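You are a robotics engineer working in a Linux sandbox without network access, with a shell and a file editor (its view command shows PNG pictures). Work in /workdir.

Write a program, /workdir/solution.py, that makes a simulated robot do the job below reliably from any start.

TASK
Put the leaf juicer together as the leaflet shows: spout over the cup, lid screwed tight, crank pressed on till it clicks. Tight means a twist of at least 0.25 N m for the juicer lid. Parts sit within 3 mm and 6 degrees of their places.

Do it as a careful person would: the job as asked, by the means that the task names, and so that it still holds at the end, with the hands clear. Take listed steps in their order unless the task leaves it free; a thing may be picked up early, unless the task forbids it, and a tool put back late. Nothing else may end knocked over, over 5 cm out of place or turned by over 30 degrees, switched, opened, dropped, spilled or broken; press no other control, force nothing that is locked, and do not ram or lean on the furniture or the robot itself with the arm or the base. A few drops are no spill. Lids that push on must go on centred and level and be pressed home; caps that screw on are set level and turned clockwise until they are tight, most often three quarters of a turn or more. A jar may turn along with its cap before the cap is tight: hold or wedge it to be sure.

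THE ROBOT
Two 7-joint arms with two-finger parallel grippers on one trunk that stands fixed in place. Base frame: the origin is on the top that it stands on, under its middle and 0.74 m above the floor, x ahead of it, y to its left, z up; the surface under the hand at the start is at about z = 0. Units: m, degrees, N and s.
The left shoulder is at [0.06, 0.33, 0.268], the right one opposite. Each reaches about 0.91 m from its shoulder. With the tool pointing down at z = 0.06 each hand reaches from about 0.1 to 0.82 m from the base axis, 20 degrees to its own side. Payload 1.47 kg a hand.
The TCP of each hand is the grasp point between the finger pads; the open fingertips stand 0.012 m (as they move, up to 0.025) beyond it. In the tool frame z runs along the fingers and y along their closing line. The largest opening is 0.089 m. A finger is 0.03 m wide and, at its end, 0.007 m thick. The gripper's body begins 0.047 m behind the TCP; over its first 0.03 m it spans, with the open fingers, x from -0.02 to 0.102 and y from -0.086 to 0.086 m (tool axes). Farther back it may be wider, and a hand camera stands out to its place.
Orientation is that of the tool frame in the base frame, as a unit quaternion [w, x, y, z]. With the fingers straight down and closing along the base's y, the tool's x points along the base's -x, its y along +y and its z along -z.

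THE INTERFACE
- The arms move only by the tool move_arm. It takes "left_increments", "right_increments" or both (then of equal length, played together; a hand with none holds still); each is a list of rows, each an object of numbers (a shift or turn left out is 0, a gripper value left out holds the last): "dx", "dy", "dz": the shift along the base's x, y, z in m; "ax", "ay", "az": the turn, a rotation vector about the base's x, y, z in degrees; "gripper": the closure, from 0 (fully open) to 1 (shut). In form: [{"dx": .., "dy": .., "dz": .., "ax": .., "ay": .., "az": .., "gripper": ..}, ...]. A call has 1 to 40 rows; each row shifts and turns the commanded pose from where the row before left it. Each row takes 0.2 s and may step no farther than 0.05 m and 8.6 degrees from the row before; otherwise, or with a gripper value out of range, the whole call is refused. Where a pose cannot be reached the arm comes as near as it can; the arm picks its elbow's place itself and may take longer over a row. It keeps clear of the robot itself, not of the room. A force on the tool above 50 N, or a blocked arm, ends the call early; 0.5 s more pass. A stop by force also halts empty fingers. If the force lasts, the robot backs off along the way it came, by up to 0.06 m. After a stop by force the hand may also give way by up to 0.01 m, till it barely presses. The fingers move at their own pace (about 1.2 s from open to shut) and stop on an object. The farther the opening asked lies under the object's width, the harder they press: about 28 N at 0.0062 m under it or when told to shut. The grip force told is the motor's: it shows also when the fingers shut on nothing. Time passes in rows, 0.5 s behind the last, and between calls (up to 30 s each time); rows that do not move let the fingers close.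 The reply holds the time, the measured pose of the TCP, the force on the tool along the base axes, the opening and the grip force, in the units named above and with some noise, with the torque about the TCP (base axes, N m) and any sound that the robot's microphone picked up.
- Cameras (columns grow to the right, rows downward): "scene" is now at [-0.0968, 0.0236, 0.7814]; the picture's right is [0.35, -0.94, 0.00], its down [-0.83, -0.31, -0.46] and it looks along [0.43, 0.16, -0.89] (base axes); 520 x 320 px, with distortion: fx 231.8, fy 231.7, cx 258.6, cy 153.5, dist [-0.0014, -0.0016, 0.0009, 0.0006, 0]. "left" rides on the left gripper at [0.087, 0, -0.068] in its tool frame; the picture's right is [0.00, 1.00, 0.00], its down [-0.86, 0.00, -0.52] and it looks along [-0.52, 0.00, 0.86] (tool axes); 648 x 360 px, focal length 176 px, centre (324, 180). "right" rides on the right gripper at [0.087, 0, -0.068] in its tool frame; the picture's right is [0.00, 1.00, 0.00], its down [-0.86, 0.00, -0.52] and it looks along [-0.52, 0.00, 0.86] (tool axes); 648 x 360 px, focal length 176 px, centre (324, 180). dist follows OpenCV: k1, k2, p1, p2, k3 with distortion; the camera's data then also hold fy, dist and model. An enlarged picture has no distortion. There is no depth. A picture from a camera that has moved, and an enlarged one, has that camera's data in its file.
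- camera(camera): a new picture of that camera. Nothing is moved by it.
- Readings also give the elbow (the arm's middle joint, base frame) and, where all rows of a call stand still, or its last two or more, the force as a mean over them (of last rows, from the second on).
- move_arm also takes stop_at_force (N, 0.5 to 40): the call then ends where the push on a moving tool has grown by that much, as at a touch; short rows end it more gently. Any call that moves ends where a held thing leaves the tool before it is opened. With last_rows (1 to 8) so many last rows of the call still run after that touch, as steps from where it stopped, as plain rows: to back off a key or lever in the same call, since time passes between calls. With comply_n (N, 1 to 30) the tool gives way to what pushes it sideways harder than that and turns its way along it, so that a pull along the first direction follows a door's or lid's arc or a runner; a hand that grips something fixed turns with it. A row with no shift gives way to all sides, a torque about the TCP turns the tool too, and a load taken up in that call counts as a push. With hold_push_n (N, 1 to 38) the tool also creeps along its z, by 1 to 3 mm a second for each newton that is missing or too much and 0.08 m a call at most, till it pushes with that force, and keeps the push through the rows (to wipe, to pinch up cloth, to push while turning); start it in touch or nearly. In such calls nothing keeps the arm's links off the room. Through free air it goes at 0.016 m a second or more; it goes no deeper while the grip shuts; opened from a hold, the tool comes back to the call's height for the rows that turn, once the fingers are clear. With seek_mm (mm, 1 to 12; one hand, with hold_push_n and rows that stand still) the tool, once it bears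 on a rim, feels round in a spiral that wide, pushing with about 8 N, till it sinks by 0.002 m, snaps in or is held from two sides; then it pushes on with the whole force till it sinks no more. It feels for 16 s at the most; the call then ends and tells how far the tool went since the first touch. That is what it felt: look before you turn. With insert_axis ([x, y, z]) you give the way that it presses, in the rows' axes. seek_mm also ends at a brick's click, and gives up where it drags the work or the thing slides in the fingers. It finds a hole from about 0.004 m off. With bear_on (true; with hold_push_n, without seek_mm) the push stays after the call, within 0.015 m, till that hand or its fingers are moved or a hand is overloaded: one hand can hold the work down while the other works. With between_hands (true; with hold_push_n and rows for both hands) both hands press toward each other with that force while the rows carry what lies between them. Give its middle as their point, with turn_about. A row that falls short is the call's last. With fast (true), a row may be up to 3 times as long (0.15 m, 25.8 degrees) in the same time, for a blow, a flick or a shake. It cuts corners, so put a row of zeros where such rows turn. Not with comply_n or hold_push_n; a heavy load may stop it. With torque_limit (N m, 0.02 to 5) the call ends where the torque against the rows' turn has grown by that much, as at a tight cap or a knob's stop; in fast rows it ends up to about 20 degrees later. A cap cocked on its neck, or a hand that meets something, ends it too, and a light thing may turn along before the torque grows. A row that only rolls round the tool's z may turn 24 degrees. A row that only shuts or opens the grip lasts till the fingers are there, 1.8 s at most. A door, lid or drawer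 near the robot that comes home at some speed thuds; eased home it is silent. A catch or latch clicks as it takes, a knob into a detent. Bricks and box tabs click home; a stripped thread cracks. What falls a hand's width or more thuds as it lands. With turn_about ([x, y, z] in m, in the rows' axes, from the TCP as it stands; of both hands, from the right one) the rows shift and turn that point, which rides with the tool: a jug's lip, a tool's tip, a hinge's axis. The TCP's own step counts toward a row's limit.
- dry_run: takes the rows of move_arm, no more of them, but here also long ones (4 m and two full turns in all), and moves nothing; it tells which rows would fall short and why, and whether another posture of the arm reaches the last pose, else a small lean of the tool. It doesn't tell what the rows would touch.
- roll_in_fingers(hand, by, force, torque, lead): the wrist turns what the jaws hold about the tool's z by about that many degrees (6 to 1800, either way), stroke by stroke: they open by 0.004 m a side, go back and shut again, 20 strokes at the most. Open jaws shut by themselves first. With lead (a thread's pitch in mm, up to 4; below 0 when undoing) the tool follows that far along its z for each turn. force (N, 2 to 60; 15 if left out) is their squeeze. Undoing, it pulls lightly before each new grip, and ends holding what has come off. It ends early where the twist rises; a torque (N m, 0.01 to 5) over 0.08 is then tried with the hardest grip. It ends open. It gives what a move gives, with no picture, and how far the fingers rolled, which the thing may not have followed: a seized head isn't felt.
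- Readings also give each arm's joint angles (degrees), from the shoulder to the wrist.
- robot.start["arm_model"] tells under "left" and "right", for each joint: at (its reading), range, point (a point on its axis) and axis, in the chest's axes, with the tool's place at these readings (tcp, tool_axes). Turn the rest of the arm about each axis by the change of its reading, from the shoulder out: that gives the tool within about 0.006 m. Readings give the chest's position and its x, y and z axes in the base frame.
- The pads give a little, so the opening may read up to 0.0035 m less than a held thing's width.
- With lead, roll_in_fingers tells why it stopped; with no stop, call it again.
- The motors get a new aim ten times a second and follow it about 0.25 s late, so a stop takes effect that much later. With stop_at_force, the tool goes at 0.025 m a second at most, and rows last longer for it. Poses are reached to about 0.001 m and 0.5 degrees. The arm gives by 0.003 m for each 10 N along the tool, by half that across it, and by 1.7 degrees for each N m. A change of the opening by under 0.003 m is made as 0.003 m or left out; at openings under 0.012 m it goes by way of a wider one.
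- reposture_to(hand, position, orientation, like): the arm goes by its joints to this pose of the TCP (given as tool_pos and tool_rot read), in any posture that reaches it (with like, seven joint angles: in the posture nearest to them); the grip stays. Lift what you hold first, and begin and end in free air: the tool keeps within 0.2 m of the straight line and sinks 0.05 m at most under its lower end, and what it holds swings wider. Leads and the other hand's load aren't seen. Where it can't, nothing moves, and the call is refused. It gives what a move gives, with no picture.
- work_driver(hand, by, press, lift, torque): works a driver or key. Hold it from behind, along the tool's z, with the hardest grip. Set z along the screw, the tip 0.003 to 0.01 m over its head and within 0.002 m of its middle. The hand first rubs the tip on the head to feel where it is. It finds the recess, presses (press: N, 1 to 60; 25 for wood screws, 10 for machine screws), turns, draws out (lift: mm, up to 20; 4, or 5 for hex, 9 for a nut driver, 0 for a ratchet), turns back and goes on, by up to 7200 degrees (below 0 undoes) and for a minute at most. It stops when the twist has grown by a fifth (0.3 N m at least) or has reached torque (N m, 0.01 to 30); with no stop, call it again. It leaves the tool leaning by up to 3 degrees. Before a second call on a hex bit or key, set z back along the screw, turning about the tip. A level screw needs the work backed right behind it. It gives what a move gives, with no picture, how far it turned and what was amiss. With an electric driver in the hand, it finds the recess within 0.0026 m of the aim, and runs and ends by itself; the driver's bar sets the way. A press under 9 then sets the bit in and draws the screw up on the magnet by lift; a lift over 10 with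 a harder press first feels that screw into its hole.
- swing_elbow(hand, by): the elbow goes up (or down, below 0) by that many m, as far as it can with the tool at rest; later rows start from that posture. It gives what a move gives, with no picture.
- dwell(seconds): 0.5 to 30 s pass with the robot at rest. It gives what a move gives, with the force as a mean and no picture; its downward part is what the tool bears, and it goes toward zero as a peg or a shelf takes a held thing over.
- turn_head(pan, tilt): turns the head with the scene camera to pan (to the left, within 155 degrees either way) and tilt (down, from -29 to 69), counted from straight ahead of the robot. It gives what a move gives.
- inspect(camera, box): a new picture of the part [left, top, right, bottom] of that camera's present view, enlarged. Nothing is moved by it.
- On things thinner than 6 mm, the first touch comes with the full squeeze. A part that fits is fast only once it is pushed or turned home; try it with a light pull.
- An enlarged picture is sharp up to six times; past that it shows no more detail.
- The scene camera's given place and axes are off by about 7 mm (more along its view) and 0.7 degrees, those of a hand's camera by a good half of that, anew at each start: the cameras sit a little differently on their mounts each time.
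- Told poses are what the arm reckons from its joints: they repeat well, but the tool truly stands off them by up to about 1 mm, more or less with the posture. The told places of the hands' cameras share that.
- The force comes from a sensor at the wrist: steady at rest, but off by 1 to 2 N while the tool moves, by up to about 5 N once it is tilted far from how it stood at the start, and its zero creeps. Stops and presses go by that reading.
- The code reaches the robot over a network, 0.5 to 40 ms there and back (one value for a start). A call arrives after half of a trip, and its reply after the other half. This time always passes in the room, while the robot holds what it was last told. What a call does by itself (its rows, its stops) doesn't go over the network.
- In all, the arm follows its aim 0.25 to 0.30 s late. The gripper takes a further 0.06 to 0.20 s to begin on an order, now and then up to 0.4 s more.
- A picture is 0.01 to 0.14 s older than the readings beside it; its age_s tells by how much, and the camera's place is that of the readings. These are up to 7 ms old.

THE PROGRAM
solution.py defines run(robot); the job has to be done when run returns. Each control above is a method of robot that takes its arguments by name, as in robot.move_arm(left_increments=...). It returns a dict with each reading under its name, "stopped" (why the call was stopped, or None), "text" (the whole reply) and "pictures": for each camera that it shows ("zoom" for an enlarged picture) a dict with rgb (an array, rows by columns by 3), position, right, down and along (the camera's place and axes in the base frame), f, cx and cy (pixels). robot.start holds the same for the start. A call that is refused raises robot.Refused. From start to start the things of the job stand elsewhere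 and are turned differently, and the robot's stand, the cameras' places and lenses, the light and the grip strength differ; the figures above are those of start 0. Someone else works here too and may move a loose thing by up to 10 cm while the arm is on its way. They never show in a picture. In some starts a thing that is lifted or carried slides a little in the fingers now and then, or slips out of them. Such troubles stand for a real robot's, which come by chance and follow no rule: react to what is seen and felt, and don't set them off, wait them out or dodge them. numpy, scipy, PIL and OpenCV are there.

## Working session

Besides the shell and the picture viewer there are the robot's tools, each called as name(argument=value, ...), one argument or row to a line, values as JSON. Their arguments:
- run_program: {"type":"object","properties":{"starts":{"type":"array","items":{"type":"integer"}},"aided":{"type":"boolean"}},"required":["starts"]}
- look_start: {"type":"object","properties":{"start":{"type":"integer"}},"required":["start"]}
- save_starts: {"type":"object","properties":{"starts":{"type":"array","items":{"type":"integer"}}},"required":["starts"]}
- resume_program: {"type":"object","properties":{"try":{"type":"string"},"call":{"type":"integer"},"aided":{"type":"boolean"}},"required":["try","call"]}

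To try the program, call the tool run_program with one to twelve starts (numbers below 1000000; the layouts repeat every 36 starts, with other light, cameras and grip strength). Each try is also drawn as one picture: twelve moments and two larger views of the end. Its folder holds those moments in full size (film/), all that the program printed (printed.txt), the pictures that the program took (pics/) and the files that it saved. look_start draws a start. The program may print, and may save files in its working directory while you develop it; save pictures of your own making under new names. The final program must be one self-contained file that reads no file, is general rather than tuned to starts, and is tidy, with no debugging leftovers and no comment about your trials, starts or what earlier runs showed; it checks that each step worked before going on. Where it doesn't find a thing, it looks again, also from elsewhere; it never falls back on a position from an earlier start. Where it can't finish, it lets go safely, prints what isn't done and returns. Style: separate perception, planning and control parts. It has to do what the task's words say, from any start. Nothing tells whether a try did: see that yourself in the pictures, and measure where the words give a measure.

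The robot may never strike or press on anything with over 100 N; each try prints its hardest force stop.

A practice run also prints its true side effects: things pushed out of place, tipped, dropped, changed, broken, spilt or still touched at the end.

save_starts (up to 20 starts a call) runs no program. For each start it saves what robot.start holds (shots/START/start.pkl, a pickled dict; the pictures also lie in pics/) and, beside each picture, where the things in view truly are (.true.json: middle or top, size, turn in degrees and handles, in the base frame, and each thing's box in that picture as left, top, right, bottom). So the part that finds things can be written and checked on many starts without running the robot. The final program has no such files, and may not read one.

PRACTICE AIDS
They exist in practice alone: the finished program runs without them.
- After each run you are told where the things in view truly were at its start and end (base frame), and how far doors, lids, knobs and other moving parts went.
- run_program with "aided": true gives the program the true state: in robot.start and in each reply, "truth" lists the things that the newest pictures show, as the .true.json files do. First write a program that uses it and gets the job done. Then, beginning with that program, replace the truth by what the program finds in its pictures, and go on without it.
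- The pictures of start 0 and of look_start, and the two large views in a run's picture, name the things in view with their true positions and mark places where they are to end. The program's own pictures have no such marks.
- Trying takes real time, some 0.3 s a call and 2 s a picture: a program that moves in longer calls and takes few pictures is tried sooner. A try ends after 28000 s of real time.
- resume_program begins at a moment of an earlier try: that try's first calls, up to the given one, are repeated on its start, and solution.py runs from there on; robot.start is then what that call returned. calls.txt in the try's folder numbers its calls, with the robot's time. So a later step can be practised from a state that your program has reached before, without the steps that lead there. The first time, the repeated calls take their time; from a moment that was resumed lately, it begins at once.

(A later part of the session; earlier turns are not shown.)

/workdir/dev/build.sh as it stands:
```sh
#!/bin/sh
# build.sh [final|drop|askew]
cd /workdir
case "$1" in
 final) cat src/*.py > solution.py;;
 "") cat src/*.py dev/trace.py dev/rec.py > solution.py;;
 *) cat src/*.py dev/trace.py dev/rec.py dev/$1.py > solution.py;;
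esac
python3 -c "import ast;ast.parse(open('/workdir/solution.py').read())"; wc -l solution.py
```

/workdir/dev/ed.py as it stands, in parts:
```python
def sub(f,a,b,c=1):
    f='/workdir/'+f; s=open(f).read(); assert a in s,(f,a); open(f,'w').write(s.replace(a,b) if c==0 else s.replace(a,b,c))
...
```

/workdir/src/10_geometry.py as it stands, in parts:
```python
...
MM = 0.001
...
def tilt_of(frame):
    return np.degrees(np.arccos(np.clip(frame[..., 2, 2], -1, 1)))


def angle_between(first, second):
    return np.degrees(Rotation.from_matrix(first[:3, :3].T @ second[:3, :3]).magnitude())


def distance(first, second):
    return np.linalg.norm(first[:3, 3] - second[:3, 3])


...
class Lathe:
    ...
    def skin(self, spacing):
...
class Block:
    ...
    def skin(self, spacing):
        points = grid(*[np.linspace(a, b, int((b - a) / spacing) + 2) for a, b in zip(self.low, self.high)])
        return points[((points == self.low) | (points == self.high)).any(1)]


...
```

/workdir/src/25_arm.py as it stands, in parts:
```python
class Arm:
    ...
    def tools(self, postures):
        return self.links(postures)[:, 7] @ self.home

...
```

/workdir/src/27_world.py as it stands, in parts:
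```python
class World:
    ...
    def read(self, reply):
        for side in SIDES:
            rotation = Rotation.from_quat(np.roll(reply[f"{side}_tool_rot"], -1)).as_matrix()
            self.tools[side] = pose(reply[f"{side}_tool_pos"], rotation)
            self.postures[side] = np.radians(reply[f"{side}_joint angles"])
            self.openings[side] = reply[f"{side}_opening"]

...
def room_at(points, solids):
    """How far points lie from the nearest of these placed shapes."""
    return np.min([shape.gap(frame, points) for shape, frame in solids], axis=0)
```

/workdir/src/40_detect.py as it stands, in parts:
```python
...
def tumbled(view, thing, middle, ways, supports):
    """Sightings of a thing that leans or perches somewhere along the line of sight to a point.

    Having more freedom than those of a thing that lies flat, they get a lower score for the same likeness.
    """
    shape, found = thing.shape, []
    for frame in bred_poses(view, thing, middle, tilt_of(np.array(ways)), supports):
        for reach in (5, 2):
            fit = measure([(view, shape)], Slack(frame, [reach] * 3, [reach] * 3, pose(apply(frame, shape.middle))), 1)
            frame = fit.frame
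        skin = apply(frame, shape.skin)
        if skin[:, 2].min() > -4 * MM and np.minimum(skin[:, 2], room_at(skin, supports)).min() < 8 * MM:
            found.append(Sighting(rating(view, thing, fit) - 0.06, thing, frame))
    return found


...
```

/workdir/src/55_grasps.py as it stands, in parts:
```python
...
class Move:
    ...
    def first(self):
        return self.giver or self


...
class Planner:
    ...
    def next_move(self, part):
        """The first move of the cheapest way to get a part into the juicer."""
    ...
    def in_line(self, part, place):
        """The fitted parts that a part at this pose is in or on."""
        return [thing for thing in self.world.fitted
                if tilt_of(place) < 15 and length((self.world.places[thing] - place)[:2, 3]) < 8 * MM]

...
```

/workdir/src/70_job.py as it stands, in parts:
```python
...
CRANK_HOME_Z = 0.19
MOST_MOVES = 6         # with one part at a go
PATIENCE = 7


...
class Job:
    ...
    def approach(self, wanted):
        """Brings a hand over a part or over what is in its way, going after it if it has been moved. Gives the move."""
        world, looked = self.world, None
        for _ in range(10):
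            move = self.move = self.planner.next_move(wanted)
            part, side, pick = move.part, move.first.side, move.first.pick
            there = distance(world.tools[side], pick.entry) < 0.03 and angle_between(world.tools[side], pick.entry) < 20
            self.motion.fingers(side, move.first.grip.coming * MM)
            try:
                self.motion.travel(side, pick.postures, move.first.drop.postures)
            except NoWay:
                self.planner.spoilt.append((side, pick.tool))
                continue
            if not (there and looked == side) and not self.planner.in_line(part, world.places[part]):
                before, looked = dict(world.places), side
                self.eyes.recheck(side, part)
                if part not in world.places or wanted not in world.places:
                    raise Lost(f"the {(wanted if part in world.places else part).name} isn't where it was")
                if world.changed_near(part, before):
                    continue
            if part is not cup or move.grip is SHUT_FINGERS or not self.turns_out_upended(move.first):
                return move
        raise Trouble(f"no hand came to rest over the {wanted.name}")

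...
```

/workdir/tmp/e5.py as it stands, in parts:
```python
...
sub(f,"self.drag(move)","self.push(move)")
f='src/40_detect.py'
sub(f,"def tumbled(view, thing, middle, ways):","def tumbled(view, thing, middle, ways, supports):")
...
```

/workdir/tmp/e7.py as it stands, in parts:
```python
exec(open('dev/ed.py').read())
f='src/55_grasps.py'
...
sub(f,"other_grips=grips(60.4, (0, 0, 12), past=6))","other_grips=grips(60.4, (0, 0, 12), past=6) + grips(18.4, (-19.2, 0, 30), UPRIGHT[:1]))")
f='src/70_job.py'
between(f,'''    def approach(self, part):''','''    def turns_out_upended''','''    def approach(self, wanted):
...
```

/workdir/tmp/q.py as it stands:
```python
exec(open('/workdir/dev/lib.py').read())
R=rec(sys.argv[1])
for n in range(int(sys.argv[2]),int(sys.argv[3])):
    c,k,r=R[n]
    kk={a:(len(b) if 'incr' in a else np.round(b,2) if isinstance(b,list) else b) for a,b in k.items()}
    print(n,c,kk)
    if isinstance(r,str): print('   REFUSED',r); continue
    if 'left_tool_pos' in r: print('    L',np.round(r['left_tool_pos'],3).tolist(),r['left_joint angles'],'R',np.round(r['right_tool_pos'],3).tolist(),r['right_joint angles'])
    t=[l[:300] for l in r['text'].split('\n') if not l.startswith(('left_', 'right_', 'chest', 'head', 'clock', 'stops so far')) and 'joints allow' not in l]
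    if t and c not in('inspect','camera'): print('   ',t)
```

```bash
cd /workdir; cat src/45_eyes.py src/60_control.py
```

```text
# ======================================================================================
# Perception: using the cameras
# ======================================================================================

LIKELY = 0.56     # the least score of a sighting that is believed
CERTAIN = 0.66    # and of one that overrules an earlier sighting elsewhere
FLAWLESS = 0.76   # and of one beyond which no other is sought


class Eyes:
    """Takes pictures with the robot at rest, and enters what they show into the world."""

    def __init__(self, link, world, start):
        self.link, self.world = link, world
        self.lenses = {camera: Lens() for camera in ("scene", *SIDES)}
        self.whole = {camera: Picture(start["pictures"][camera], lens) for camera, lens in self.lenses.items()}
        self.head = None

    def frame(self, camera):
        if camera == "scene":
            return self.head
        return self.world.tools[camera] @ CAMERA_MOUNT @ self.lenses[camera].correction

    def view_of(self, camera, shot):
        if camera == "scene":
            axes = np.column_stack([shot["right"], shot["down"], shot["along"]])
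            self.head = pose(shot["position"], Rotation.from_matrix(axes).as_matrix())
        return View(Picture(shot, self.lenses[camera]), self.frame(camera), self.world.robot_shapes())

    def look(self, camera):
        """A camera's whole view, or None as long as it hasn't seen the table to judge colours by."""
        self.link.settle()
        view = self.view_of(camera, self.link("camera", camera=camera)["pictures"][camera])
        if self.world.table is None:
            top = grid(np.arange(0, 0.5, 0.01), np.arange(-0.3, 0.3, 0.01), [0])
        else:
            top = self.world.table_points(0.015, 0.03)
        lens = self.lenses[camera]
        if self.world.table is not None or lens.table_tint is None:
            tint = table_tint(view.behind(self.world.things()), top)
            lens.table_tint = lens.table_tint if tint is None else tint
        return None if lens.table_tint is None else view

    def look_with_all(self):
        return {camera: view for camera in self.lenses if (view := self.look(camera))}

    def close_up(self, camera, points, margin=0.0):
        """An enlarged view that holds these points and a margin round them."""
        self.link.settle()
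        whole = View(self.whole[camera], self.frame(camera))
        size = whole.picture.size
        pixels = np.clip(whole.project(np.vstack([points + margin * way for way in (*np.eye(3), *-np.eye(3))])), 0, size)
        half = np.clip((np.ptp(pixels, axis=0) / size).max(), 1 / 6, 1) * size / 2
        centre = np.clip((pixels.min(0) + pixels.max(0)) / 2, half, size - half)
        box = [int(round(edge)) for edge in (*(centre - half), *(centre + half))]
        return self.view_of(camera, self.link("inspect", camera=camera, box=box)["pictures"]["zoom"])

    def see_fingers(self, side):
        """A close view of a hand's own fingers, in the tool's frame, and their outline."""
        outline = finger_outline(self.world.openings[side])
        picture = self.close_up(side, apply(self.world.tools[side], outline.skin), 0.014).picture
        return View(picture, CAMERA_MOUNT), outline

    def calibrate(self, side, sights):
        """Works out from views of its fingers how a hand's camera sits. Tells whether that went well."""
        shifts = grid(*[np.arange(-16, 17, 2) * MM] * 3)

        def support_in(view, outline, some_shifts):
            points, tangents, _ = view.edges_of(outline, np.eye(4))
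            pixels, normals = view.normals(points[::2] + some_shifts[:, None], tangents[::2])
            return (view.picture.edge_support(pixels, normals, 3) * view.picture.shows(pixels)).mean(1)

        support = sum(in_batches(functools.partial(support_in, *sight), shifts, 1000) for sight in sights)
        slack = Slack(np.eye(4), (5, 5, 5), (0.5, 0.5, 0.5), pivot=CAMERA_MOUNT)
        fit = max((refine(sights, slack, np.r_[shifts[index] @ CAMERA_MOUNT[:3, :3], 0, 0, 0], (8, 5, 3, 2, 1.5, 1.5))
                   for index in np.argsort(-support)[:3]), key=lambda fit: fit.agreement)
        self.lenses[side].correction = inverse(CAMERA_MOUNT) @ inverse(fit.frame) @ CAMERA_MOUNT
        return fit.agreement > 0.6

    def find_leaflet(self, views):
        table = self.world.table
        spots = apply(table, grid(np.arange(-0.7, 0.7, 0.04), np.arange(0, 0.43, 0.04), [0]))
        found = search(views, leaflet, leaflet.rest_poses[0], spots, 0.04, yaw_of(table) + np.arange(-30, 31, 15))
        merits = [merit for merit, _ in found] + [0, 0]
        if merits[0] > max(0.6, 1.7 * merits[1]):
            slack = Slack(found[0][1], (12, 12, 0.1), (0.01, 0.01, 3))
            self.world.places[leaflet] = measure([(view, LEAFLET) for view in views], slack).frame

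    def examine(self, camera, view):
        """Searches a camera's present view for the things whose places aren't known."""
        world, tried = self.world, []
        for thing in (base, *world.loose_parts()):
            if thing in world.places:
                continue
            things = world.things()
            points = world.table_points(0.01, 0.02, 0.01)
            points = points[room_at(points, things + world.stands()) > 0.005]
            middles = sightings(view.behind(things), thing, world.ways[thing], points)[:3]
            if thing in world.trails:
                perches = np.vstack([points, *(apply(frame, shape.skin) for shape, frame in world.things(without=[leaflet]))]) + 0.01 * Z_AXIS
                middles[1:1] = stray_sightings(view.among(things), thing, perches[length(perches - world.trails[thing]) < 0.4])
            for middle in middles:
                if thing not in world.places and all(length(middle - other) > 0.025 for other in tried):
                    tried.append(middle)
                    self.identify(camera, middle, thing)

    def identify(self, camera, middle, sought):
        """Looks closely at where a thing seems to have its middle, and enters what truly lies there."""
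        world = self.world
        rivals = [base] if sought is base else world.loose_parts()
        view = self.close_up(camera, middle[None], sought.shape.radius + 0.035)
        found = explanations(view.behind(world.things()), middle, {thing: world.ways[thing] for thing in rivals},
                             7 if camera == "scene" else 0.7)
        if sought in world.trails and not (found and found[0].score > FLAWLESS):
            found += tumbled(view.among(world.things()), sought, middle, world.ways[sought], world.things(without=[leaflet]))
        best = max(found, key=lambda sighting: sighting.score, default=None)
        if best and best.score > (CERTAIN if best.thing in world.places else LIKELY):
            world.places[best.thing] = best.frame

    def sees_seated(self, side, part):
        """Whether a part is in its seat although no hand has set it there."""
        seat = self.world.seat(part)
        view = self.close_up(side, apply(seat, part.shape.skin), 0.02).among(self.world.things(without=[part]))
        fit = measure([(view, part.shape)], Slack(seat, (1.2, 1.2, 0.5), (0.5, 0.5, 2)))
        return rating(view, part, fit) > (0.8 if part.shape.clear else 1) * LIKELY

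    def recheck(self, side, part):
        """Makes sure from above of where a part and its neighbours lie, and seeks those that have moved."""
        world, view = self.world, self.look(side)
        if view is None:
            raise Trouble(f"the {side} camera doesn't see the table")
        middle = world.middle(part)
        del world.places[part]
        for other in world.loose_parts():
            if other in world.places and length(world.middle(other) - middle) < 0.25:
                frame, rest_of_view = world.places[other], view.behind(world.things(without=[other]))
                if rest_of_view.sees(view.project(apply(frame, other.shape.skin))).mean() > 0.7:
                    fit = measure([(rest_of_view, other.shape)], Slack(frame, (6, 6, 0.5), (0.1, 0.1, 3)))
                    world.places[other] = laid_like(fit.frame, frame)
                    if overlap(rest_of_view, other.shape, fit.frame) < 0.25:
                        world.lose(other)
        self.identify(side, middle, part)
        if part not in world.places:
            world.lose(part)
        self.examine(side, view)

    def locate(self, view, thing, shifts, turns):
        """Measures a standing thing near its known place."""
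        slack = Slack(self.world.places[thing], shifts, turns)
        return measure([(view.behind(self.world.things(without=[thing])), thing.shape)], slack)

    def locate_load(self, side, view):
        """Measures how a part sits in the fingers. Tells whether it was seen there."""
        world = self.world
        part = world.loads[side][0]
        slack = Slack(world.load_pose(side), (2, 0.7, 2), (1, 3, 2), pivot=world.tools[side] @ shift(z=0.012))
        fit = measure([(view.behind(world.things(without=[part])), part.shape)], slack)
        if fit.agreement > 0.3:
            world.loads[side] = (part, inverse(world.tools[side]) @ fit.frame)
        return fit.agreement > 0.3


# ======================================================================================
# Control: moving the arms and the fingers
# ======================================================================================

class Lost(Trouble):
    """A part has left the fingers or its place, through no fault of the plan."""

    weight = 0.5


class Link:
    """The robot's controls. Each reply keeps the world up to date."""

    def __init__(self, robot, world):
        self.robot, self.world = robot, world
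        self.settled = True

    def __call__(self, control, **arguments):
        try:
            reply = getattr(self.robot, control)(**arguments)
        except self.robot.Refused as refusal:
            raise Trouble(f"{control} was refused: {refusal}") from refusal
        if "left_tool_pos" in reply:
            self.world.read(reply)
            self.settled = control == "dwell"
        return reply

    def settle(self):
        if not self.settled:
            self("dwell", seconds=0.5)


class Motion:
    def __init__(self, link, world, airspace):
        self.link, self.world, self.airspace = link, world, airspace
        self.asked = dict.fromkeys(SIDES, WIDEST)

    def fingers(self, side, opening):
        opening = float(np.clip(opening, 0, WIDEST))
        if opening != self.asked[side] or abs(opening - self.world.openings[side]) > 2 * MM:
            self.asked[side] = opening
            self.link("move_arm", **{f"{side}_increments": [{"gripper": 1 - opening / WIDEST}]})

    def grasp(self, side, grip):
        """Shuts the fingers hard. Tells whether they stopped on something as wide as this grip."""
        self.fingers(side, (grip.width - 10) * MM)
        return -4.5 < self.world.openings[side] / MM - grip.width < 3

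    def check_loads(self):
        for side, (part, _) in self.world.loads.items():
            if self.world.openings[side] < self.asked[side] + 2.5 * MM:
                self.world.lose(self.world.unload(side))
                raise Lost(f"the {part.name} slipped out of the fingers")

    def rows(self, side, rows, **options):
        """Plays rows of twists. Tells whether something stopped them, and gives the last reply's text."""
        names = ("dx", "dy", "dz", "ax", "ay", "az")
        rows = [dict(zip(names, map(float, np.r_[row[:3], np.degrees(row[3:])]))) for row in rows]
        for first in range(0, len(rows), 40):
            reply = self.link("move_arm", **{f"{side}_increments": rows[first:first + 40]}, **options)
            self.check_loads()
            if reply["stopped"]:
                break
        return bool(reply["stopped"]), reply["text"]

    def glide(self, side, target, step=0.03, **options):
        """Takes the tool straight toward a pose. Tells whether something stopped it."""
        return self.rows(side, rows_between(self.world.tools[side], target, step), **options)[0]

    def reach(self, side, target, step=0.03):
        """Takes the tool straight to a pose through free air."""
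        if self.glide(side, target, step) or distance(self.world.tools[side], target) > 5 * MM:
            raise Trouble(f"the {side} hand didn't get where it should")

    def lower(self, side, target, gentle=0.006, force=4):
        """Takes the tool to a pose below, slowly over the last stretch. Tells whether it touched something."""
        start = self.world.tools[side]
        if start[2, 3] - target[2, 3] > gentle + MM:
            near = shift(z=gentle) @ target
            rows = rows_between(start, near, 0.005) + rows_between(near, target, 0.0015)
        else:
            rows = rows_between(start, target, 0.0015)
        return self.rows(side, rows, stop_at_force=force)[0]

    def ease(self, side, way):
        """Shifts the tool by a vector, gently at first."""
        start = self.world.tools[side]
        eased = pose(unit(way) * min(length(way), 0.016)) @ start
        self.rows(side, rows_between(start, eased, 0.008) + rows_between(eased, pose(way) @ start, 0.025))

    def rise(self, side, height):
        """Takes the tool straight up to this height."""
        way = height - self.world.tools[side][2, 3]
        if way > MM:
            self.ease(side, way * Z_AXIS)

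    def back_off(self, side, site):
        """Takes the tool out along a site's straight way, if it is on that way."""
        outward, left = unit((site.entry - site.tool)[:3, 3]), (site.entry - self.world.tools[side])[:3, 3]
        if left @ outward > MM and length(np.cross(left, outward)) < 0.06:
            self.ease(side, left @ outward * outward)

    def press(self, side, force, rows=10, **options):
        """Pushes along the fingers with this force for a while. Gives the reply's text."""
        return self.rows(side, np.zeros((rows, 6)), hold_push_n=force, **options)[1]

    def feel_for_hole(self, side):
        self.press(side, 8, seek_mm=3, insert_axis=[0, 0, -1])

    def travel(self, side, stops, later=()):
        """Takes an arm through the air to the first of some postures, and the other one out of the way of all."""
        try:
            retreat, advance = self.airspace.routes(side, stops, later)
        except NoWay:
            self.follow(side, self.airspace.route_home(side))
            retreat, advance = self.airspace.routes(side, stops, later)
        self.follow(other(side), retreat)
        self.follow(side, advance)

    def follow(self, side, route):
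        arm = self.world.arms[side]
        for posture in route:
            tool = arm.tools(posture[None])[0]
            try:
                stopped = self.link("reposture_to", hand=side, position=tool[:3, 3].tolist(),
                                    orientation=np.roll(Rotation.from_matrix(tool[:3, :3]).as_quat(), 1).tolist(),
                                    like=np.degrees(posture).tolist())["stopped"]
            except Trouble:
                path = arm.tools(joint_line(self.world.postures[side], posture))
                stopped, _ = self.rows(side, [row for a, b in zip(path, path[1:]) for row in rows_between(a, b, 0.04)])
            self.check_loads()
            if stopped or distance(self.world.tools[side], tool) > 0.02:
                raise Trouble(f"the {side} arm was stopped on its way")


def rows_between(start, end, step):
    """Equal twists, along and about the base's axes, that lead from one pose to another."""
    twist = np.r_[end[:3, 3] - start[:3, 3], twist_of(end @ inverse(start))[3:]]
    count = int(max(np.linalg.norm(twist[:3]) / step, np.degrees(np.linalg.norm(twist[3:])) / 7)) + 1
    return [twist / count] * count
```

```bash
cd /workdir; cat src/55_grasps.py
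```

```text
# ======================================================================================
# Planning: which hand takes a part how, and where to
# ======================================================================================

class OutOfReach(Trouble):
    """No way is known to get a part from where it lies into the juicer."""

    weight = 2


@dataclasses.dataclass
class Site:
    """A pose of the tool that an arm can come straight down to or, in the air, along its fingers."""

    tool: np.ndarray
    entry: np.ndarray        # the pose at which the straight way begins
    postures: np.ndarray     # from there to the site
    cost: float


@dataclasses.dataclass
class Move:
    """One carry of a part: into the juicer or, if it has to be turned up or passed on, to a spot on the table.

    With shut fingers for its grip, it is a push from the first site to the second.
    """

    part: Thing
    side: str
    grip: Grip
    hold: np.ndarray      # the tool's pose in the part's frame
    pick: Site
    drop: Site = None
    target: np.ndarray = None
    seats: bool = False
    cost: float = 0.0
    giver: "Move" = None  # the other hand's move that brings the part, if it is taken over in the air

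    @property
    def first(self):
        return self.giver or self


EASY = 7          # a cost up to which no better way is sought
HARD = 16         # and one beyond which it is better to make room round the part first
PUSH = 0.045      # how far a part is pushed to that end
BACK_OFF = 0.1    # how far apart the hands stand before and after they meet


def cheapest(moves):
    return min(filter(None, moves), key=lambda move: move.cost, default=None)


def shortfall(values, ample, least):
    """A cost that is 0 for ample values, nears 1 as they shrink and is endless below the least."""
    return np.where(values < least, np.inf, np.maximum(0, 1 - values / ample) ** 2)


class Planner:
    def __init__(self, world, airspace):
        self.world, self.airspace = world, airspace
        self.spoilt = []     # sides and tool poses at which something has gone wrong

    def next_move(self, part):
        """The first move of the cheapest way to get a part into the juicer."""
        best, place = None, self.world.places[part]
        for stops, passed in ((0, False), (1, False), (0, True), (1, True), (2, False)):
            best = cheapest([best, self.best_move(part, place, stops, passed)])
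            if best and best.cost < EASY * (1 + stops + passed):
                break
        if best is None or best.cost > HARD:
            best = cheapest([best, *self.clearings(part, place), *self.pushes(part, place)])
        if best is None:
            raise OutOfReach(f"neither hand can bring the {part.name} to its place")
        return best

    def best_move(self, part, place, stops, passed=False):
        """The first carry of the cheapest way with so many stops on the table; at the last the part stands upright."""
        if passed and tilt_of(place) < 45:
            return None
        picks = self.picks(part, place, part.grips + part.other_grips if stops or passed else part.grips)
        if passed:
            picks = self.takeovers(part, picks)
        if stops == 0:
            return cheapest(self.fittings(part, picks))
        options = []
        for move in self.stagings(part, picks, [rest for rest in part.rest_poses if (tilt_of(rest) < 1) == (stops == 1)]):
            onward = self.best_move(part, move.target, stops - 1)
            if onward:
                options.append(dataclasses.replace(move, cost=move.cost + onward.cost + 3))
                if onward.cost < EASY * stops or len(options) == 3:
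                    break
        return cheapest(options)

    def way_down(self, move):
        """The rest of a carry that puts the part in the fingers down on the table."""
        best = cheapest(self.stagings(move.part, [move], move.part.rest_poses))
        if best is None:
            raise Trouble(f"there is no place to put the {move.part.name} down")
        return best

    def handling(self, part, grips):
        """The cheapest way to get the fingers onto a part in the juicer."""
        best = cheapest(self.picks(part, self.world.places.get(part, self.world.seat(part)), grips))
        if best is None:
            raise OutOfReach(f"neither hand can get at the {part.name}")
        return best

    def picks(self, part, place, grips):
        """All ways to take up a part that lies at this pose."""
        moves, ignored = [], [part, *self.in_line(part, place)]
        for grip in grips:
            holds = np.array([grip.hold(bearing) for bearing in grip.bearings])
            holds = holds[handy(place @ holds)]
            if not grip.aside:
                holds = np.array([hold for hold in holds if slips_round(part, place, hold, grip.coming)])
            for side in SIDES if len(holds) else ():
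                sites = self.sites(side, grip.coming, place @ holds, self.lift(part, place), ignored)
                moves += [Move(part, side, grip, hold, site,
                               cost=site.cost + 0.5 * effort(site.postures[0] - self.world.postures[side]))
                          for hold, site in zip(holds, sites) if site]
        return moves

    def clearings(self, part, place):
        """Carries that take a part's loose neighbours out of the way."""
        places, moves = self.world.places, []
        for thing in self.world.loose_parts():
            if thing in places and thing is not part and thing.shape.gap(places[thing], apply(place, part.shape.skin)).min() < 0.025:
                moves += self.stagings(thing, self.picks(thing, places[thing], thing.grips + thing.other_grips), thing.rest_poses)
        return [dataclasses.replace(move, cost=move.cost + HARD) for move in moves]

    def pushes(self, part, place):
        """Ways to slide a part away from what hems it in, with shut fingers behind it or inside it."""
        world, skin, lift = self.world, apply(place, part.shape.skin), self.lift(part, place)
        ways = flat_pose(0, 0, 0, np.arange(0, 360, 20))[:, :3, 0]
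        ends = world.middle(part) + PUSH * ways
        rooms = room_at(skin + np.linspace(0, PUSH, 6)[:, None, None, None] * ways[:, None],
                        world.things(without=[part]) + world.stands() + [(WALLS, world.table)]).min(2)
        free = (rooms.min(0) > min(rooms[0, 0], 0) - MM) & world.on_table(ends, 0.03)
        merits, rolling = self.convenience(part, ends)[0], abs(np.cross(ways, place[:3, 2])[:, 2])
        costs, moves = HARD + 20 * (merits.max() - merits) + 5 * rolling, []
        for height in np.maximum([world.middle(part)[2] - 0.012, skin[:, 2].max() - 0.01], 3 * MM):
            upper = skin[skin[:, 2] > height] * (1, 1, 0)
            centre = (upper.min(0) + upper.max(0)) / 2
            hollow = length(upper - centre).min() > 0.018
            for side, (way, cost) in itertools.product(SIDES, zip(ways[free], costs[free])):
                back = 0 if hollow else ((centre - upper) @ way).max() + 0.02
                tools = pose(centre - back * way + height * Z_AXIS) @ fingertip_poses(way)
                starts = self.sites(side, 0, tools, lift, [part] if hollow else [])
                if any(starts):
                    halves, stops = (self.sites(side, 0, pose(far * way) @ tools, lift, [part]) for far in (PUSH / 2, PUSH + 0.01))
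                    moves += [Move(part, side, SHUT_FINGERS, None, start, stop, cost=cost + start.cost + stop.cost)
                              for start, half, stop in zip(starts, halves, stops) if start and half and stop]
        return moves

    def takeovers(self, part, picks):
        """For the picks of a part that isn't upright, how the other hand can take it by its top in the air."""
        grip, moves = part.grips[0], []
        holds = np.array([grip.hold(bearing) for bearing in grip.bearings])
        hands = apply(holds, gripper(round(WIDEST / MM)).skin)
        meetings = {side: list(filter(None, self.midair_sites(side, self.meeting_poses(side)))) for side in SIDES if picks}
        for (giver, _), alike in itertools.groupby(picks, lambda pick: (pick.side, pick.grip)):
            pick, taker = cheapest(alike), other(giver)
            rooms = gripper(round(pick.grip.width)).gap(pick.hold, hands).min(1)
            for hold in holds[rooms > max(4 * MM, rooms.max() - 0.5 * MM)][:2] if meetings[taker] else ():
                tools = np.array([site.tool for site in meetings[taker]]) @ inverse(hold) @ pick.hold
                moves.append(cheapest(
                    Move(part, taker, grip, hold, taking, giver=dataclasses.replace(pick, drop=giving),
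                         cost=pick.cost + giving.cost + taking.cost + 3)
                    for taking, giving in zip(meetings[taker], self.midair_sites(giver, tools)) if giving))
        return sorted(filter(None, moves), key=lambda move: move.side)

    def meeting_poses(self, side):
        """Poses of a tool high over the table in which it points level toward the other arm's side."""
        x, y, z, heading, roll = grid([0.25, 0.38, 0.5], np.linspace(-0.3, 0.3, 5), [0.22, 0.3], [-30, 0, 30], range(0, 360, 90)).T
        tools = (flat_pose(x, y, z, heading - 90 * self.world.arms[side].outward) @ turn(Y_AXIS, 90)
                 @ flat_pose(0, 0, 0, roll))
        return tools[self.world.on_table(tools[:, :3, 3], 0.15)]

    def fittings(self, part, picks):
        """Those picks that can go on into the juicer, each with where it ends."""
        seat = self.world.seat(part)
        moves = []
        for (side, _), alike in itertools.groupby(picks, lambda pick: (pick.side, pick.grip)):
            alike = sorted(alike, key=lambda pick: pick.cost)[:None if part.keyed else 1]
            yaws = [0] if part.keyed else range(0, 360, 15)
            moves += self.carries(side, part, [(pick, seat @ turn(Z_AXIS, yaw)) for pick in alike for yaw in yaws], True)
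        return moves

    def stagings(self, part, picks, rests):
        """The cheapest few carries to a free spot on the table, no two to the same spot and way of lying."""
        targets = [(spot, yaw) for spot in self.free_spots(part) for yaw in range(0, 360, 30)]
        moves = []
        for rest in rests:
            centred = pose(-apply(rest, part.shape.middle) * (1, 1, 0)) @ rest
            found = []
            for (side, _), alike in itertools.groupby(picks, lambda pick: (pick.side, pick.grip)):
                pick = cheapest([pick for pick in alike if handy((rest @ pick.hold)[None])[0]])
                if pick and targets:
                    found += self.carries(side, part, [(pick, flat_pose(*spot, yaw) @ centred) for spot, yaw in targets], False)
            by_spot = collections.defaultdict(list)
            for move in found:
                by_spot[tuple(np.round(apply(move.target, part.shape.middle), 3))].append(move)
            moves += [dataclasses.replace(move, cost=move.cost + (tilt_of(rest) > 1)) for move in map(cheapest, by_spot.values())]
        return sorted(moves, key=lambda move: move.cost)[:6]

    def carries(self, side, part, pairs, seats):
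        """Moves for pairs of a pick and a target, as far as the arm can set the part down there."""
        tools = np.array([target @ pick.hold for pick, target in pairs])
        grip = pairs[0][0].grip
        lift = max(self.lift(part, target) for _, target in pairs)
        sites = self.sites(side, grip.leaving, tools, lift, [part, *self.in_line(part, pairs[0][1])])
        return [dataclasses.replace(pick, drop=site, target=target, seats=seats,
                                    cost=pick.cost + site.cost + 0.3 * effort(site.postures[0] - pick.pick.postures[0]))
                for (pick, target), site in zip(pairs, sites) if site]

    def free_spots(self, part):
        """A few clear spots on the table, those first that both arms reach with ease."""
        points = self.world.table_points(0.025, 0.1, 0.02)
        points = points[points[:, 0] > 0.12]
        merits, room = self.convenience(part, points)
        return [(x, y, 0) for x, y, _ in peaks(points, merits * (room > 0.065), 0.12, 6, 0)]

    def convenience(self, part, points):
        """How well these points would suit a part, and how much room there is round each."""
        room = room_at(points, self.world.things(without=[part]) + self.world.stands() + [(WALLS, self.world.table)])
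        reaches = np.array([np.linalg.norm(points[:, :2] - arm.shoulder[:2], axis=1) for arm in self.world.arms.values()])
        awkward = np.maximum(0, abs(reaches - 0.45) - 0.12)
        return 1 + 3 * np.minimum(room, 0.13) - awkward.sum(0) - 2 * awkward.min(0), room

    def in_line(self, part, place):
        """The fitted parts that a part at this pose is in or on."""
        return [thing for thing in self.world.fitted
                if tilt_of(place) < 15 and length((self.world.places[thing] - place)[:2, 3]) < 8 * MM]

    def lift(self, part, place):
        """How far a part has to rise from this pose to pass over everything near it."""
        tops = [apply(frame, thing.shape.skin)[:, 2].max() for thing, frame in self.world.places.items()
                if thing in self.world.fitted and np.linalg.norm((frame - place)[:2, 3]) < 0.13]
        return max(tops + [LOW_THINGS]) + MARGIN + 0.005 + part.shape.radius - apply(place, part.shape.middle)[2]

    def sites(self, side, opening_mm, tools, lift, ignored):
        """For each tool pose a site, or None where the hand or the arm can't get there."""
        arm, sites = self.world.arms[side], [None] * len(tools)
        wrists = np.linalg.norm(tools[:, :3, 3] - 0.25 * tools[:, :3, 2] - arm.shoulder, axis=1)
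        costs = np.where(handy(tools) & (wrists < 0.74), (180 - tilt_of(tools)) / 60, np.inf)
        for tool in (tool for hand, tool in self.spoilt if hand == side):
            costs += (length(tools[:, :3, 3] - tool[:3, 3]) < 0.05) * (1.5 + 3 * (abs(tools - tool).max((1, 2)) < 0.4))
        solids = self.world.things(without=ignored) + [(WALLS, self.world.table)]
        chosen = np.flatnonzero(np.isfinite(costs))
        if len(chosen):
            costs[chosen] += 4 * shortfall(self.hand_room(opening_mm, tools[chosen], solids), 0.02, 2 * MM)
        for swivel in (0, 35, -35, 70, -70):
            chosen = [index for index, site in enumerate(sites)
                      if np.isfinite(costs[index]) and (site is None or site.cost > costs[index] + 0.5 + abs(swivel) / 100)]
            if not chosen:
                break
            postures, hardship = self.descents(side, opening_mm * MM, tools[chosen], lift, swivel, solids)
            for index, stages, cost in zip(chosen, postures.swapaxes(0, 1), costs[chosen] + hardship):
                if cost < (sites[index].cost if sites[index] else np.inf):
                    sites[index] = Site(tools[index], shift(z=lift) @ tools[index], stages, cost)
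        return sites

    def hand_room(self, opening_mm, tools, solids):
        """The least room that the hand has on its way down to each of these poses."""
        hand = gripper(round(opening_mm))
        near = [(shape, frame) for shape, frame in solids + self.world.keep_outs()
                if shape.gap(frame, tools[:, :3, 3]).min() < 0.2]
        room = np.where(apply(tools, hand.skin)[..., 2].min(1) > 0.5 * MM, 0.1, -1)
        centres, radii = hand_balls(opening_mm * MM)
        for rise, (shape, frame) in itertools.product((0, 0.03, 0.07), near):
            raised = shift(z=rise) @ tools
            close = (room > 0) & ((shape.gap(frame, apply(raised, centres)) - radii).min(1) < 0.02)
            if close.any():
                room[close] = np.minimum(room[close], shape.gap(frame, apply(raised[close], hand.skin)).min(1))
        return room

    def descents(self, side, opening, tools, lift, swivel, solids):
        """The postures over, halfway down to and at each tool pose, and how hard these are on the arm."""
        arm = self.world.arms[side]
        stages = [arm.postures(shift(z=lift) @ tools, swivel)]
        for rise in (lift / 2, 0):
            stages.append(arm.solve(shift(z=rise) @ tools, stages[-1][0], 6))
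        postures, solved = map(np.array, zip(*stages))
        centres, radii, links = self.airspace.balls(side, postures.reshape(-1, 7), opening)
        bare = links < 8
        large = [(shape, frame) for shape, frame in solids if shape.radius > 0.1]
        rooms = np.c_[self.airspace.rooms(centres[:, bare], radii[bare], links[bare], large),
                      (centres[:, bare, 2] - radii[bare]).min(1)].min(1).reshape(3, -1).min(0)
        rooms = np.minimum(rooms, self.airspace.rooms(centres[:len(tools)], radii, links, large).min(1))
        beside = self.airspace.room_beside(side, centres, radii).reshape(3, -1).min(0)
        costs = (abs(swivel) / 100 + 3 * arm.past_mast(postures[0]) + strain(arm, postures)
                 + 4 * shortfall(rooms, 0.05, 0.008) + 3 * shortfall(beside, 0.08, 0.012))
        return postures, np.where(solved.all(0), costs, np.inf)

    def midair_sites(self, side, tools):
        """For each tool pose in the air a site, or None where the arm can't get there."""
        arm = self.world.arms[side]
        stages = [arm.postures(tools @ shift(z=-BACK_OFF), 0)]
        stages.append(arm.solve(tools, stages[0][0]))
        postures, solved = map(np.array, zip(*stages))
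        rooms = self.airspace.flight_rooms(*self.airspace.balls(side, postures.reshape(-1, 7), WIDEST),
                                           self.airspace.tall_things()).min(1).reshape(2, -1).min(0)
        costs = strain(arm, postures) + 4 * shortfall(rooms, 0.06, MARGIN) + 4 * tools[:, 2, 3]
        return [Site(tool, tool @ shift(z=-BACK_OFF), stages, cost) if cost < np.inf else None
                for tool, stages, cost in zip(tools, postures.swapaxes(0, 1), np.where(solved.all(0), costs, np.inf))]

    def free_roll(self, side, longest):
        """The ends of a span of turns about the fingers, from the present pose, in which the hand meets nothing."""
        world, angles = self.world, np.arange(-longest, longest + 1, 10)
        arm = world.arms[side]
        postures = world.postures[side] + np.radians(angles)[:, None] * arm.roll_turn
        solids = (world.things(without=[base, *PARTS]) + [(WALLS, world.table)]
                  + [self.airspace.wrapped(other(side), world.postures[other(side)][None])])
        rooms = self.airspace.rooms(*self.airspace.balls(side, postures), solids).min(1)
        slacks = arm.slack(postures)
        blocked = angles[(rooms < min(0.015, rooms[angles == 0][0] - MM)) | (slacks < min(12, slacks[angles == 0][0]))]
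        low = blocked[blocked < 0].max(initial=-longest - 10) + 10
        high = blocked[blocked > 0].min(initial=longest + 10) - 10
        span = min(longest, high - low)
        start = np.clip(-span / 2, low, high - span)
        return start, start + span


def fingertip_poses(way):
    """Poses of a tool that has its shut fingertips at the origin, square to a level direction."""
    headings = flat_pose(0, 0, 0, np.degrees(np.arctan2(way[1], way[0])) + np.arange(0, 360, 90))
    return np.vstack([headings @ turn(Y_AXIS, pitch) @ TOOL_DOWN @ shift(z=-fingertip(0)) for pitch in (*UPRIGHT, 45)])


def slips_round(part, place, hold, opening_mm):
    """Whether the open hand can come straight down to a hold without touching the part."""
    hand, tools = gripper(round(opening_mm)), flat_pose(0, 0, np.array([0, 0.015, 0.03, 0.05])) @ place @ hold
    return (part.shape.gap(place, apply(tools, hand.skin)).min() > 2.5 * MM
            and hand.gap(np.eye(4), apply(np.linalg.solve(tools, place), part.shape.skin)).min() > 2.5 * MM)


def strain(arm, postures):
    """How hard some stages of postures are on the arm: near a stop, stretched out, or with a straight wrist."""
    return (2 * shortfall(arm.slack(postures).min(0), 20, 2) + 3 * shortfall(np.degrees(postures[..., 3]).min(0), 60, 25)
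            + shortfall(abs(np.degrees(postures[..., 5])).min(0), 20, 5))


def handy(tools):
    """Whether the fingers point down or slant, closing level, with the camera not underneath."""
    return (tools[:, 2, 2] < -0.35) & (abs(tools[:, 2, 1]) < 0.15) & (tools[:, 2, 0] > -0.5)
```

```bash
cd /workdir; python3 tmp/q.py 031_start40 120 127 | cut -c1-900; cat src/50_routes.py
```

```text
120 move_arm {'left_increments': 1}
    L [0.381, -0.3, 0.299] [49.7, 22.2, 5.4, 107.5, 132.6, 49.9, 32.8] R [0.38, -0.346, 0.3] [-45.7, 6.8, 2.1, 128.8, 55.4, 118.7, -54.8]
121 move_arm {'right_increments': 1}
    L [0.38, -0.301, 0.299] [49.8, 22.2, 5.5, 107.5, 132.5, 49.9, 32.9] R [0.38, -0.346, 0.3] [-45.7, 6.8, 2.1, 128.8, 55.4, 118.7, -54.8]
122 move_arm {'right_increments': 6}
    L [0.379, -0.301, 0.299] [49.8, 22.2, 5.5, 107.5, 132.5, 49.9, 32.9] R [0.38, -0.446, 0.3] [-50.8, 19.3, -2.0, 111.2, 49.4, 127.5, -55.3]
123 dwell {'seconds': 0.5}
    L [0.379, -0.301, 0.299] [49.8, 22.2, 5.5, 107.5, 132.5, 49.9, 32.9] R [0.38, -0.446, 0.3] [-50.8, 19.4, -2.0, 111.2, 49.4, 127.5, -55.3]
124 inspect {'camera': 'left', 'box': array([209, 159, 436, 285])}
125 reposture_to {'hand': 'left', 'position': array([ 0.34, -0.28,  0.2 ]), 'orientation': array([-0.  ,  0.92, -0.38, -0.  ]), 'like': array([65.16, 46.39,  0.  , 53.3 , -0.  , 80.31, 20.28])}
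   REFUSED it found no way there; nothing moved
126 move_arm {'left_increments': 30}
    L [0.323, -0.337, 0.313] [52.1, 26.4, 4.9, 98.0, 109.3, 55.0, 30.6] R [0.38, -0.446, 0.3] [-50.8, 19.4, -2.0, 111.2, 49.4, 127.5, -55.3]
    ['heard: thud', 'stopped in row 6 (left hand): the held thing left the tool; the commanded pose is now the measured one']


# ======================================================================================
# Planning: ways through the air
# ======================================================================================

LOW_THINGS = 0.11      # no loose part stands higher
TALL_THINGS = 0.28     # nor does the leaflet
MARGIN = 0.025         # kept from everything on the way
CARRY_LEG = 0.07       # a part is carried in legs no longer than this, so that it isn't flung if it slips
SCATTER = np.radians([12, 12, 12, 15, 8, 8, 40])   # of the postures that are tried near a route's ends
MOST_BRIDGES = 3


class NoWay(Trouble):
    """An arm can't get to where it is wanted."""


def high_postures(arm, radii, bearings, rolls):
    """Postures with the hand high up and pointing down, at bearings from the shoulder that count outward."""
    radius, bearing, roll = grid(radii, bearings, rolls).T
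    tools = flat_pose(*arm.shoulder[:2], 0.36, bearing * arm.outward) @ flat_pose(radius, 0, 0, 180 + roll) @ TOOL_DOWN
    postures, solved = arm.postures(tools, 0)
    return postures[solved & (arm.slack(postures) > 4)]


class Airspace:
    """Finds postures and routes that keep an arm, its hand and its load clear of everything."""

    def __init__(self, world):
        self.world = world
        self.perches = {side: high_postures(arm, [0.21, 0.3, 0.44, 0.58], range(-130, 171, 20), [-135, -65, 0, 65, 135])
                        for side, arm in world.arms.items()}
        self.parkings = {side: self.balls(side, high_postures(arm, [0.3, 0.55], range(-10, 171, 20), [0]))
                         for side, arm in world.arms.items()}

    def balls(self, side, postures, opening=None):
        """Balls that wrap the arm, its hand and its load in each posture: centres, radii and link numbers."""
        arm = self.world.arms[side]
        if side in self.world.loads and opening is None:
            part, grasp = self.world.loads[side]
            centres, radii = hand_balls(self.world.openings[side])
            centres, radii = np.vstack([centres, apply(grasp, part.shape.middle)]), np.r_[radii, part.shape.radius]
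        else:
            centres, radii = hand_balls(opening or WIDEST)
        return arm.balls(postures, centres), np.r_[arm.ball_radii, radii], np.r_[arm.ball_links, np.full(len(radii), 8)]

    def tall_things(self):
        tall = [(thing.shape, frame) for thing, frame in self.world.places.items()
                if apply(frame, thing.shape.skin)[:, 2].max() > LOW_THINGS]
        return tall + [(WALLS, self.world.table)]

    def rooms(self, centres, radii, links, solids):
        """For each posture, the room left to each solid, to the robot's stands and to the arm itself."""
        outer, wrist, upper = links >= 4, links >= 6, links <= 3
        rooms = [(shape.gap(frame, centres) - radii).min(1) for shape, frame in solids]
        rooms.append((room_at(centres[:, outer], self.world.keep_outs()) - radii[outer]).min(1))
        rooms.append((gaps_between(centres[:, wrist], centres[:, upper], radii[upper]) - radii[wrist, None]).min((1, 2)))
        return np.transpose(rooms)

    def flight_rooms(self, centres, radii, links, solids):
        """As `rooms`, and the height over what may stand on the table as well."""
        floor = np.where((links >= 4) & (leaflet not in self.world.places), TALL_THINGS, LOW_THINGS)
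        return np.c_[self.rooms(centres, radii, links, solids), (centres[..., 2] - radii - floor).min(1)]

    def wrapped(self, side, postures):
        """An arm in all of these postures at once, as a placed shape."""
        centres, radii, _ = self.balls(side, postures)
        return Shape(Balls(centres.reshape(-1, 3), np.tile(radii, len(postures)))), np.eye(4)

    def free_perches(self, side, solids):
        perches = self.perches[side]
        return perches[self.flight_rooms(*self.balls(side, perches), solids).min(1) > 1.5 * MARGIN]

    def routes(self, side, stops, later=()):
        """A route that takes the other arm out of the way, if need be, and this arm's route to the first stop.

        The other arm has to be clear of all the stops, and had best be clear of the way to the later ones too.
        """
        present = self.world.postures[side]
        aside = Roadmap(self, other(side), present)
        legs = itertools.pairwise([present, *stops, *later])
        way = np.vstack([np.linspace(a, b, int(effort(b - a) / 0.3) + 2) for a, b in legs])
        centres, radii, _ = self.balls(other(side), aside.nodes)
        needed, wanted = (np.array([(shape.gap(frame, balls) - radii).min() for balls in centres])
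                          for shape, frame in (self.wrapped(side, np.array(stops)), self.wrapped(side, way)))
        drawbacks = np.where(needed > 0.012, 80 * np.maximum(0, 0.06 - needed) + 25 * np.maximum(0, 0.06 - wanted), np.inf)
        drawbacks += 5 * aside.arm.past_mast(aside.nodes) + 2 * (centres[:, -1, 0] < -0.15)
        drawbacks[1:aside.first_perch] += 1
        for _ in range(3):
            retreat = aside.path(drawbacks)
            if retreat is None:
                break
            try:
                return aside.legs(retreat), self.route(side, stops[0], aside.nodes[retreat[-1]])
            except NoWay:
                drawbacks[length(aside.nodes[:len(drawbacks), :4] - aside.nodes[retreat[-1], :4]) < 0.5] = np.inf
        raise NoWay(f"the {side} arm has no free way")

    def route(self, side, goal, beside):
        """An arm's route to a posture while the other arm stands in the posture `beside`."""
        roadmap = Roadmap(self, side, beside, goal)
        path = roadmap.path([np.inf, 0])
        if path is None:
            raise NoWay(f"the {side} arm has no free way")
        return roadmap.legs(path)

    def route_home(self, side):
        """A route that takes an arm back to its own side, as far as that is possible."""
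        roadmap = Roadmap(self, side, self.world.postures[other(side)])
        home = high_postures(roadmap.arm, [0.4], [30], [0])
        return roadmap.legs(roadmap.path(5 * effort((roadmap.nodes - home) * (np.arange(7) < 6))) or [])

    def room_beside(self, side, centres, radii):
        """For the balls of an arm in some postures, the most room that the other arm can leave them."""
        parked, sizes, links = self.parkings[other(side)]
        free = self.flight_rooms(parked, sizes, links, self.tall_things()).min(1) > MARGIN
        near = (length(centres - self.world.arms[other(side)].shoulder) < 0.35).any(1)
        room = np.full(len(centres), 0.2)
        if near.any():
            room[near] = np.max([(gaps_between(centres[near], balls[links < 5], sizes[links < 5]) - radii[:, None]).min((1, 2))
                                 for balls in parked[free]], axis=0)
        return room

    def lookouts(self, points):
        """For postures of either arm: the side, the posture, and how well its camera sees each point."""
        screens = self.world.things() + self.world.stands()
        found = []
        for side, arm in self.world.arms.items():
            perches = self.free_perches(side, self.tall_things())
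            perches = perches[~arm.past_mast(perches)]
            for posture, camera in zip(perches, arm.tools(perches) @ CAMERA_MOUNT):
                x, y, z = apply(inverse(camera), points).T
                ranges = np.linalg.norm(points - camera[:3, 3], axis=1)
                seen = (abs(x) < 1.3 * z) & (y > -0.85 * z) & (y < 0.1 * z) & (ranges < 0.65)
                if seen.any():
                    seen[seen] = np.isinf(range_to(screens, camera[:3, 3], unit(points[seen] - camera[:3, 3])))
                    found.append((side, posture, seen * (1.2 - ranges)))
        return found


class Roadmap:
    """Postures of an arm, the present one and any goal first, joined by straight lines of the joints.

    The other arm stands in the posture `beside`. A line is checked only when a path is to use it.
    """

    def __init__(self, airspace, side, beside, *goal):
        self.airspace, self.side, self.arm = airspace, side, airspace.world.arms[side]
        self.solids = airspace.tall_things() + [airspace.wrapped(other(side), beside[None])]
        ends = np.array([airspace.world.postures[side], *goal])
        self.end_balls = airspace.balls(side, ends)
        self.end_rooms = airspace.flight_rooms(*self.end_balls, self.solids)
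        self.nodes, self.costs = ends, 0.5 + effort(ends - ends[:, None])
        self.passable = functools.cache(self.check_line)
        self.dice = np.random.default_rng(0)
        raised, solved = self.arm.solve(shift(z=0.12) @ self.arm.tools(ends), ends)
        self.add(np.vstack([raised[solved], self.scattered(np.repeat(ends, 60, 0))]))
        self.first_perch = len(self.nodes)
        self.add(airspace.free_perches(side, self.solids))

    def scattered(self, postures):
        return postures + self.dice.normal(size=postures.shape) * SCATTER

    def add(self, postures):
        """Enters those of these postures that keep the margin. Each is joined to the ends and to its neighbours."""
        known, ends = len(self.nodes), len(self.end_rooms)
        self.nodes = np.vstack([self.nodes, postures[(self.arm.slack(postures) > 4) & self.clear(postures)]])
        costs = 0.5 + effort(self.nodes - self.nodes[:, None])
        between = costs[ends:, ends:]
        between[between > 1.5] = np.inf
        costs[:known, :known] = self.costs
        self.costs = costs

    def bridge(self, wanted):
        """Adds postures round the narrowest gaps between the start's part of the map and that of the wanted nodes."""
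        near, far = (self.nodes[np.isfinite(dijkstra(self.costs, indices=ends, min_only=True))] for ends in ([0], wanted))
        gaps = effort(near[:, None] - far)
        first, second = np.unravel_index(np.argsort(gaps, axis=None)[:30].repeat(10), gaps.shape)
        line = near[first] + self.dice.random((len(first), 1)) * (far[second] - near[first])
        self.add((line + self.scattered(line)) / 2)

    def clear(self, postures):
        """Whether each posture keeps the margin, which is smaller near an end that has less room itself."""
        balls = self.airspace.balls(self.side, postures)
        away = length(balls[0][:, None] - self.end_balls[0]).mean(2)
        needed = np.minimum(MARGIN, (self.end_rooms + 0.1 * away[..., None]).min(1) - 4 * MM)
        return (self.airspace.flight_rooms(*balls, self.solids) >= needed).all(1)

    def check_line(self, first, second):
        return self.clear(joint_line(self.nodes[first], self.nodes[second])).all()

    def path(self, drawbacks):
        """The nodes on the way to that of the first nodes for which the way's cost and the drawback add up to the least."""
        wanted, bridges = np.flatnonzero(np.isfinite(drawbacks)), 0
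        for _ in range(2000 if len(wanted) else 0):
            totals, before = dijkstra(self.costs, indices=0, return_predecessors=True)
            totals = totals[:len(drawbacks)] + drawbacks
            if np.isinf(totals).all():
                if bridges == MOST_BRIDGES:
                    break
                self.bridge(wanted)
                bridges += 1
                continue
            path = [np.argmin(totals)]
            while path[0] != 0:
                path.insert(0, before[path[0]])
            blocked = [(a, b) for a, b in itertools.pairwise(path) if not self.passable(a, b)]
            if not blocked:
                return path
            for a, b in blocked:
                self.costs[a, b] = self.costs[b, a] = np.inf
        return None

    def legs(self, path):
        """The postures to go through along a path, with its needless corners cut."""
        if len(path) < 2:
            return []
        reach = max(index for index in range(1, len(path)) if self.passable(path[0], path[index]))
        longest = CARRY_LEG if self.side in self.airspace.world.loads else np.inf
        return short_legs(self.arm, self.nodes[path[0]], self.nodes[path[reach]], longest) + self.legs(path[reach:])


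def other(side):
    return SIDES[1 - SIDES.index(side)]


def effort(turns):
    """How much of a move these joint turns are; the last joint counts least."""
    return length(turns * (1, 1, 1, 1, 0.6, 0.6, 0.35))


def joint_line(start, end):
    return np.linspace(start, end, int(effort(end - start) / 0.06) + 2)


def short_legs(arm, start, end, longest):
    """Cuts a line of the joints into legs in which the tool neither swings wide nor sags."""
    path, halfway = arm.tools(np.linspace(start, end, 9))[:, :3, 3], (start + end) / 2
    wide = length(path - np.linspace(path[0], path[-1], 9)).max()
    if wide < 0.13 and path[:, 2].min() > path[[0, -1], 2].min() - 0.025 and length(path - path[0]).max() < longest:
        return [end]
    return short_legs(arm, start, halfway, longest) + short_legs(arm, halfway, end, longest)
```

```bash
cd /workdir; cat > tmp/e1.py <<'EOF'
exec(open('dev/ed.py').read())
sub('src/70_job.py','''        world, looked = self.world, None
        for _ in range(10):
            move = self.move = self.planner.next_move(wanted)
            part, side, pick = move.part, move.first.side, move.first.pick
            there = distance(world.tools[side], pick.entry) < 0.03 and angle_between(world.tools[side], pick.entry) < 20
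''','''        world, looks = self.world, 0
        for _ in range(10):
            move = self.move = self.planner.next_move(wanted)
            part, side, pick = move.part, move.first.side, move.first.pick
''')
sub('src/70_job.py','''            if not (there and looked == side) and not self.planner.in_line(part, world.places[part]):
                before, looked = dict(world.places), side
''','''            if looks < MOST_LOOKS and not self.planner.in_line(part, world.places[part]):
                before, looks = dict(world.places), looks + 1
''')
sub('src/70_job.py','''MOST_MOVES = 6         # with one part at a go
''','''MOST_MOVES = 6         # with one part at a go
MOST_LOOKS = 3         # at a part from above before a hand goes down to it
''')
sub('src/40_detect.py','''        if skin[:, 2].min() > -4 * MM and np.minimum(skin[:, 2], room_at(skin, supports)).min() < 8 * MM:
            found''','''        lowest, askew = skin[:, 2].min(), abs(tilt_of(np.array(thing.rest_poses)) - tilt_of(frame)).min() > 15
        if lowest > -4 * MM and (room_at(skin, supports).min() < 8 * MM or askew and lowest < 8 * MM):
            found''')
EOF
python3 tmp/e1.py; cat dev/ed.py; cat dev/drop.py; dev/build.sh
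```

```text
def sub(f,a,b,c=1):
    f='/workdir/'+f; s=open(f).read(); assert a in s,(f,a); open(f,'w').write(s.replace(a,b) if c==0 else s.replace(a,b,c))
def between(f,a,b,new):
    f='/workdir/'+f; s=open(f).read(); i=s.index(a); j=s.index(b,i) if b else len(s); open(f,'w').write(s[:i]+new+s[j:])


# ---- development: lets parts fall on purpose, to practise the recovery ----
_D = dict(rng=None, count=collections.Counter(), armed=None)
_CHANCE = {cup: 0.6, sieve: 0.6, bowl: 0.6, basket: 0.5, ring: 0.4, auger: 0.6, lid: 0.6, crank: 0.5}
_pick0, _follow0 = Job.pick, Motion.follow
def _pick(self, move):
    _pick0(self, move)
    if _D['rng'] is None: _D['rng'] = np.random.default_rng(int(abs(self.world.places[base][0, 3]) * 1e8))
    if _D['rng'].random() < _CHANCE[move.part] and _D['count'][move.part] < 2:
        _D['count'][move.part] += 1; _D['armed'] = move.side
def _follow(self, side, route):
    if _D['armed'] != side or not route or side not in self.world.loads: return _follow0(self, side, route)
    _D['armed'] = None; arm = self.world.arms[side]; part = self.world.loads[side][0]
    qs = np.vstack([joint_line(a, b) for a, b in itertools.pairwise([self.world.postures[side], *route])])
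    path = arm.tools(qs); k = int(_D['rng'].random() ** 1.3 * len(path)); path = path[:k + 3]
    keep = [path[0]]
    for t in path[1:]:
        if distance(t, keep[-1]) > 0.03 or angle_between(t, keep[-1]) > 6: keep.append(t)
    rows = [row for a, b in zip(keep, keep[1:]) for row in rows_between(a, b, 0.049)] or [np.zeros(6)]
    names = ("dx", "dy", "dz", "ax", "ay", "az")
    rows = [dict(zip(names, map(float, np.r_[row[:3], np.degrees(row[3:])]))) for row in rows]
    rows[max(0, len(rows) - 3)]['gripper'] = 0
    for first in range(0, len(rows), 40): self.link("move_arm", **{f"{side}_increments": rows[first:first + 40]})
    self.fingers(side, WIDEST); self.link("dwell", seconds=2)
    print('DROP', part.name, _fr(self.world.load_pose(side)))
    self.world.lose(self.world.unload(side))
    raise Lost(f"the {part.name} slipped out of the fingers")
Job.pick, Motion.follow = _pick, _follow
2740 solution.py
```

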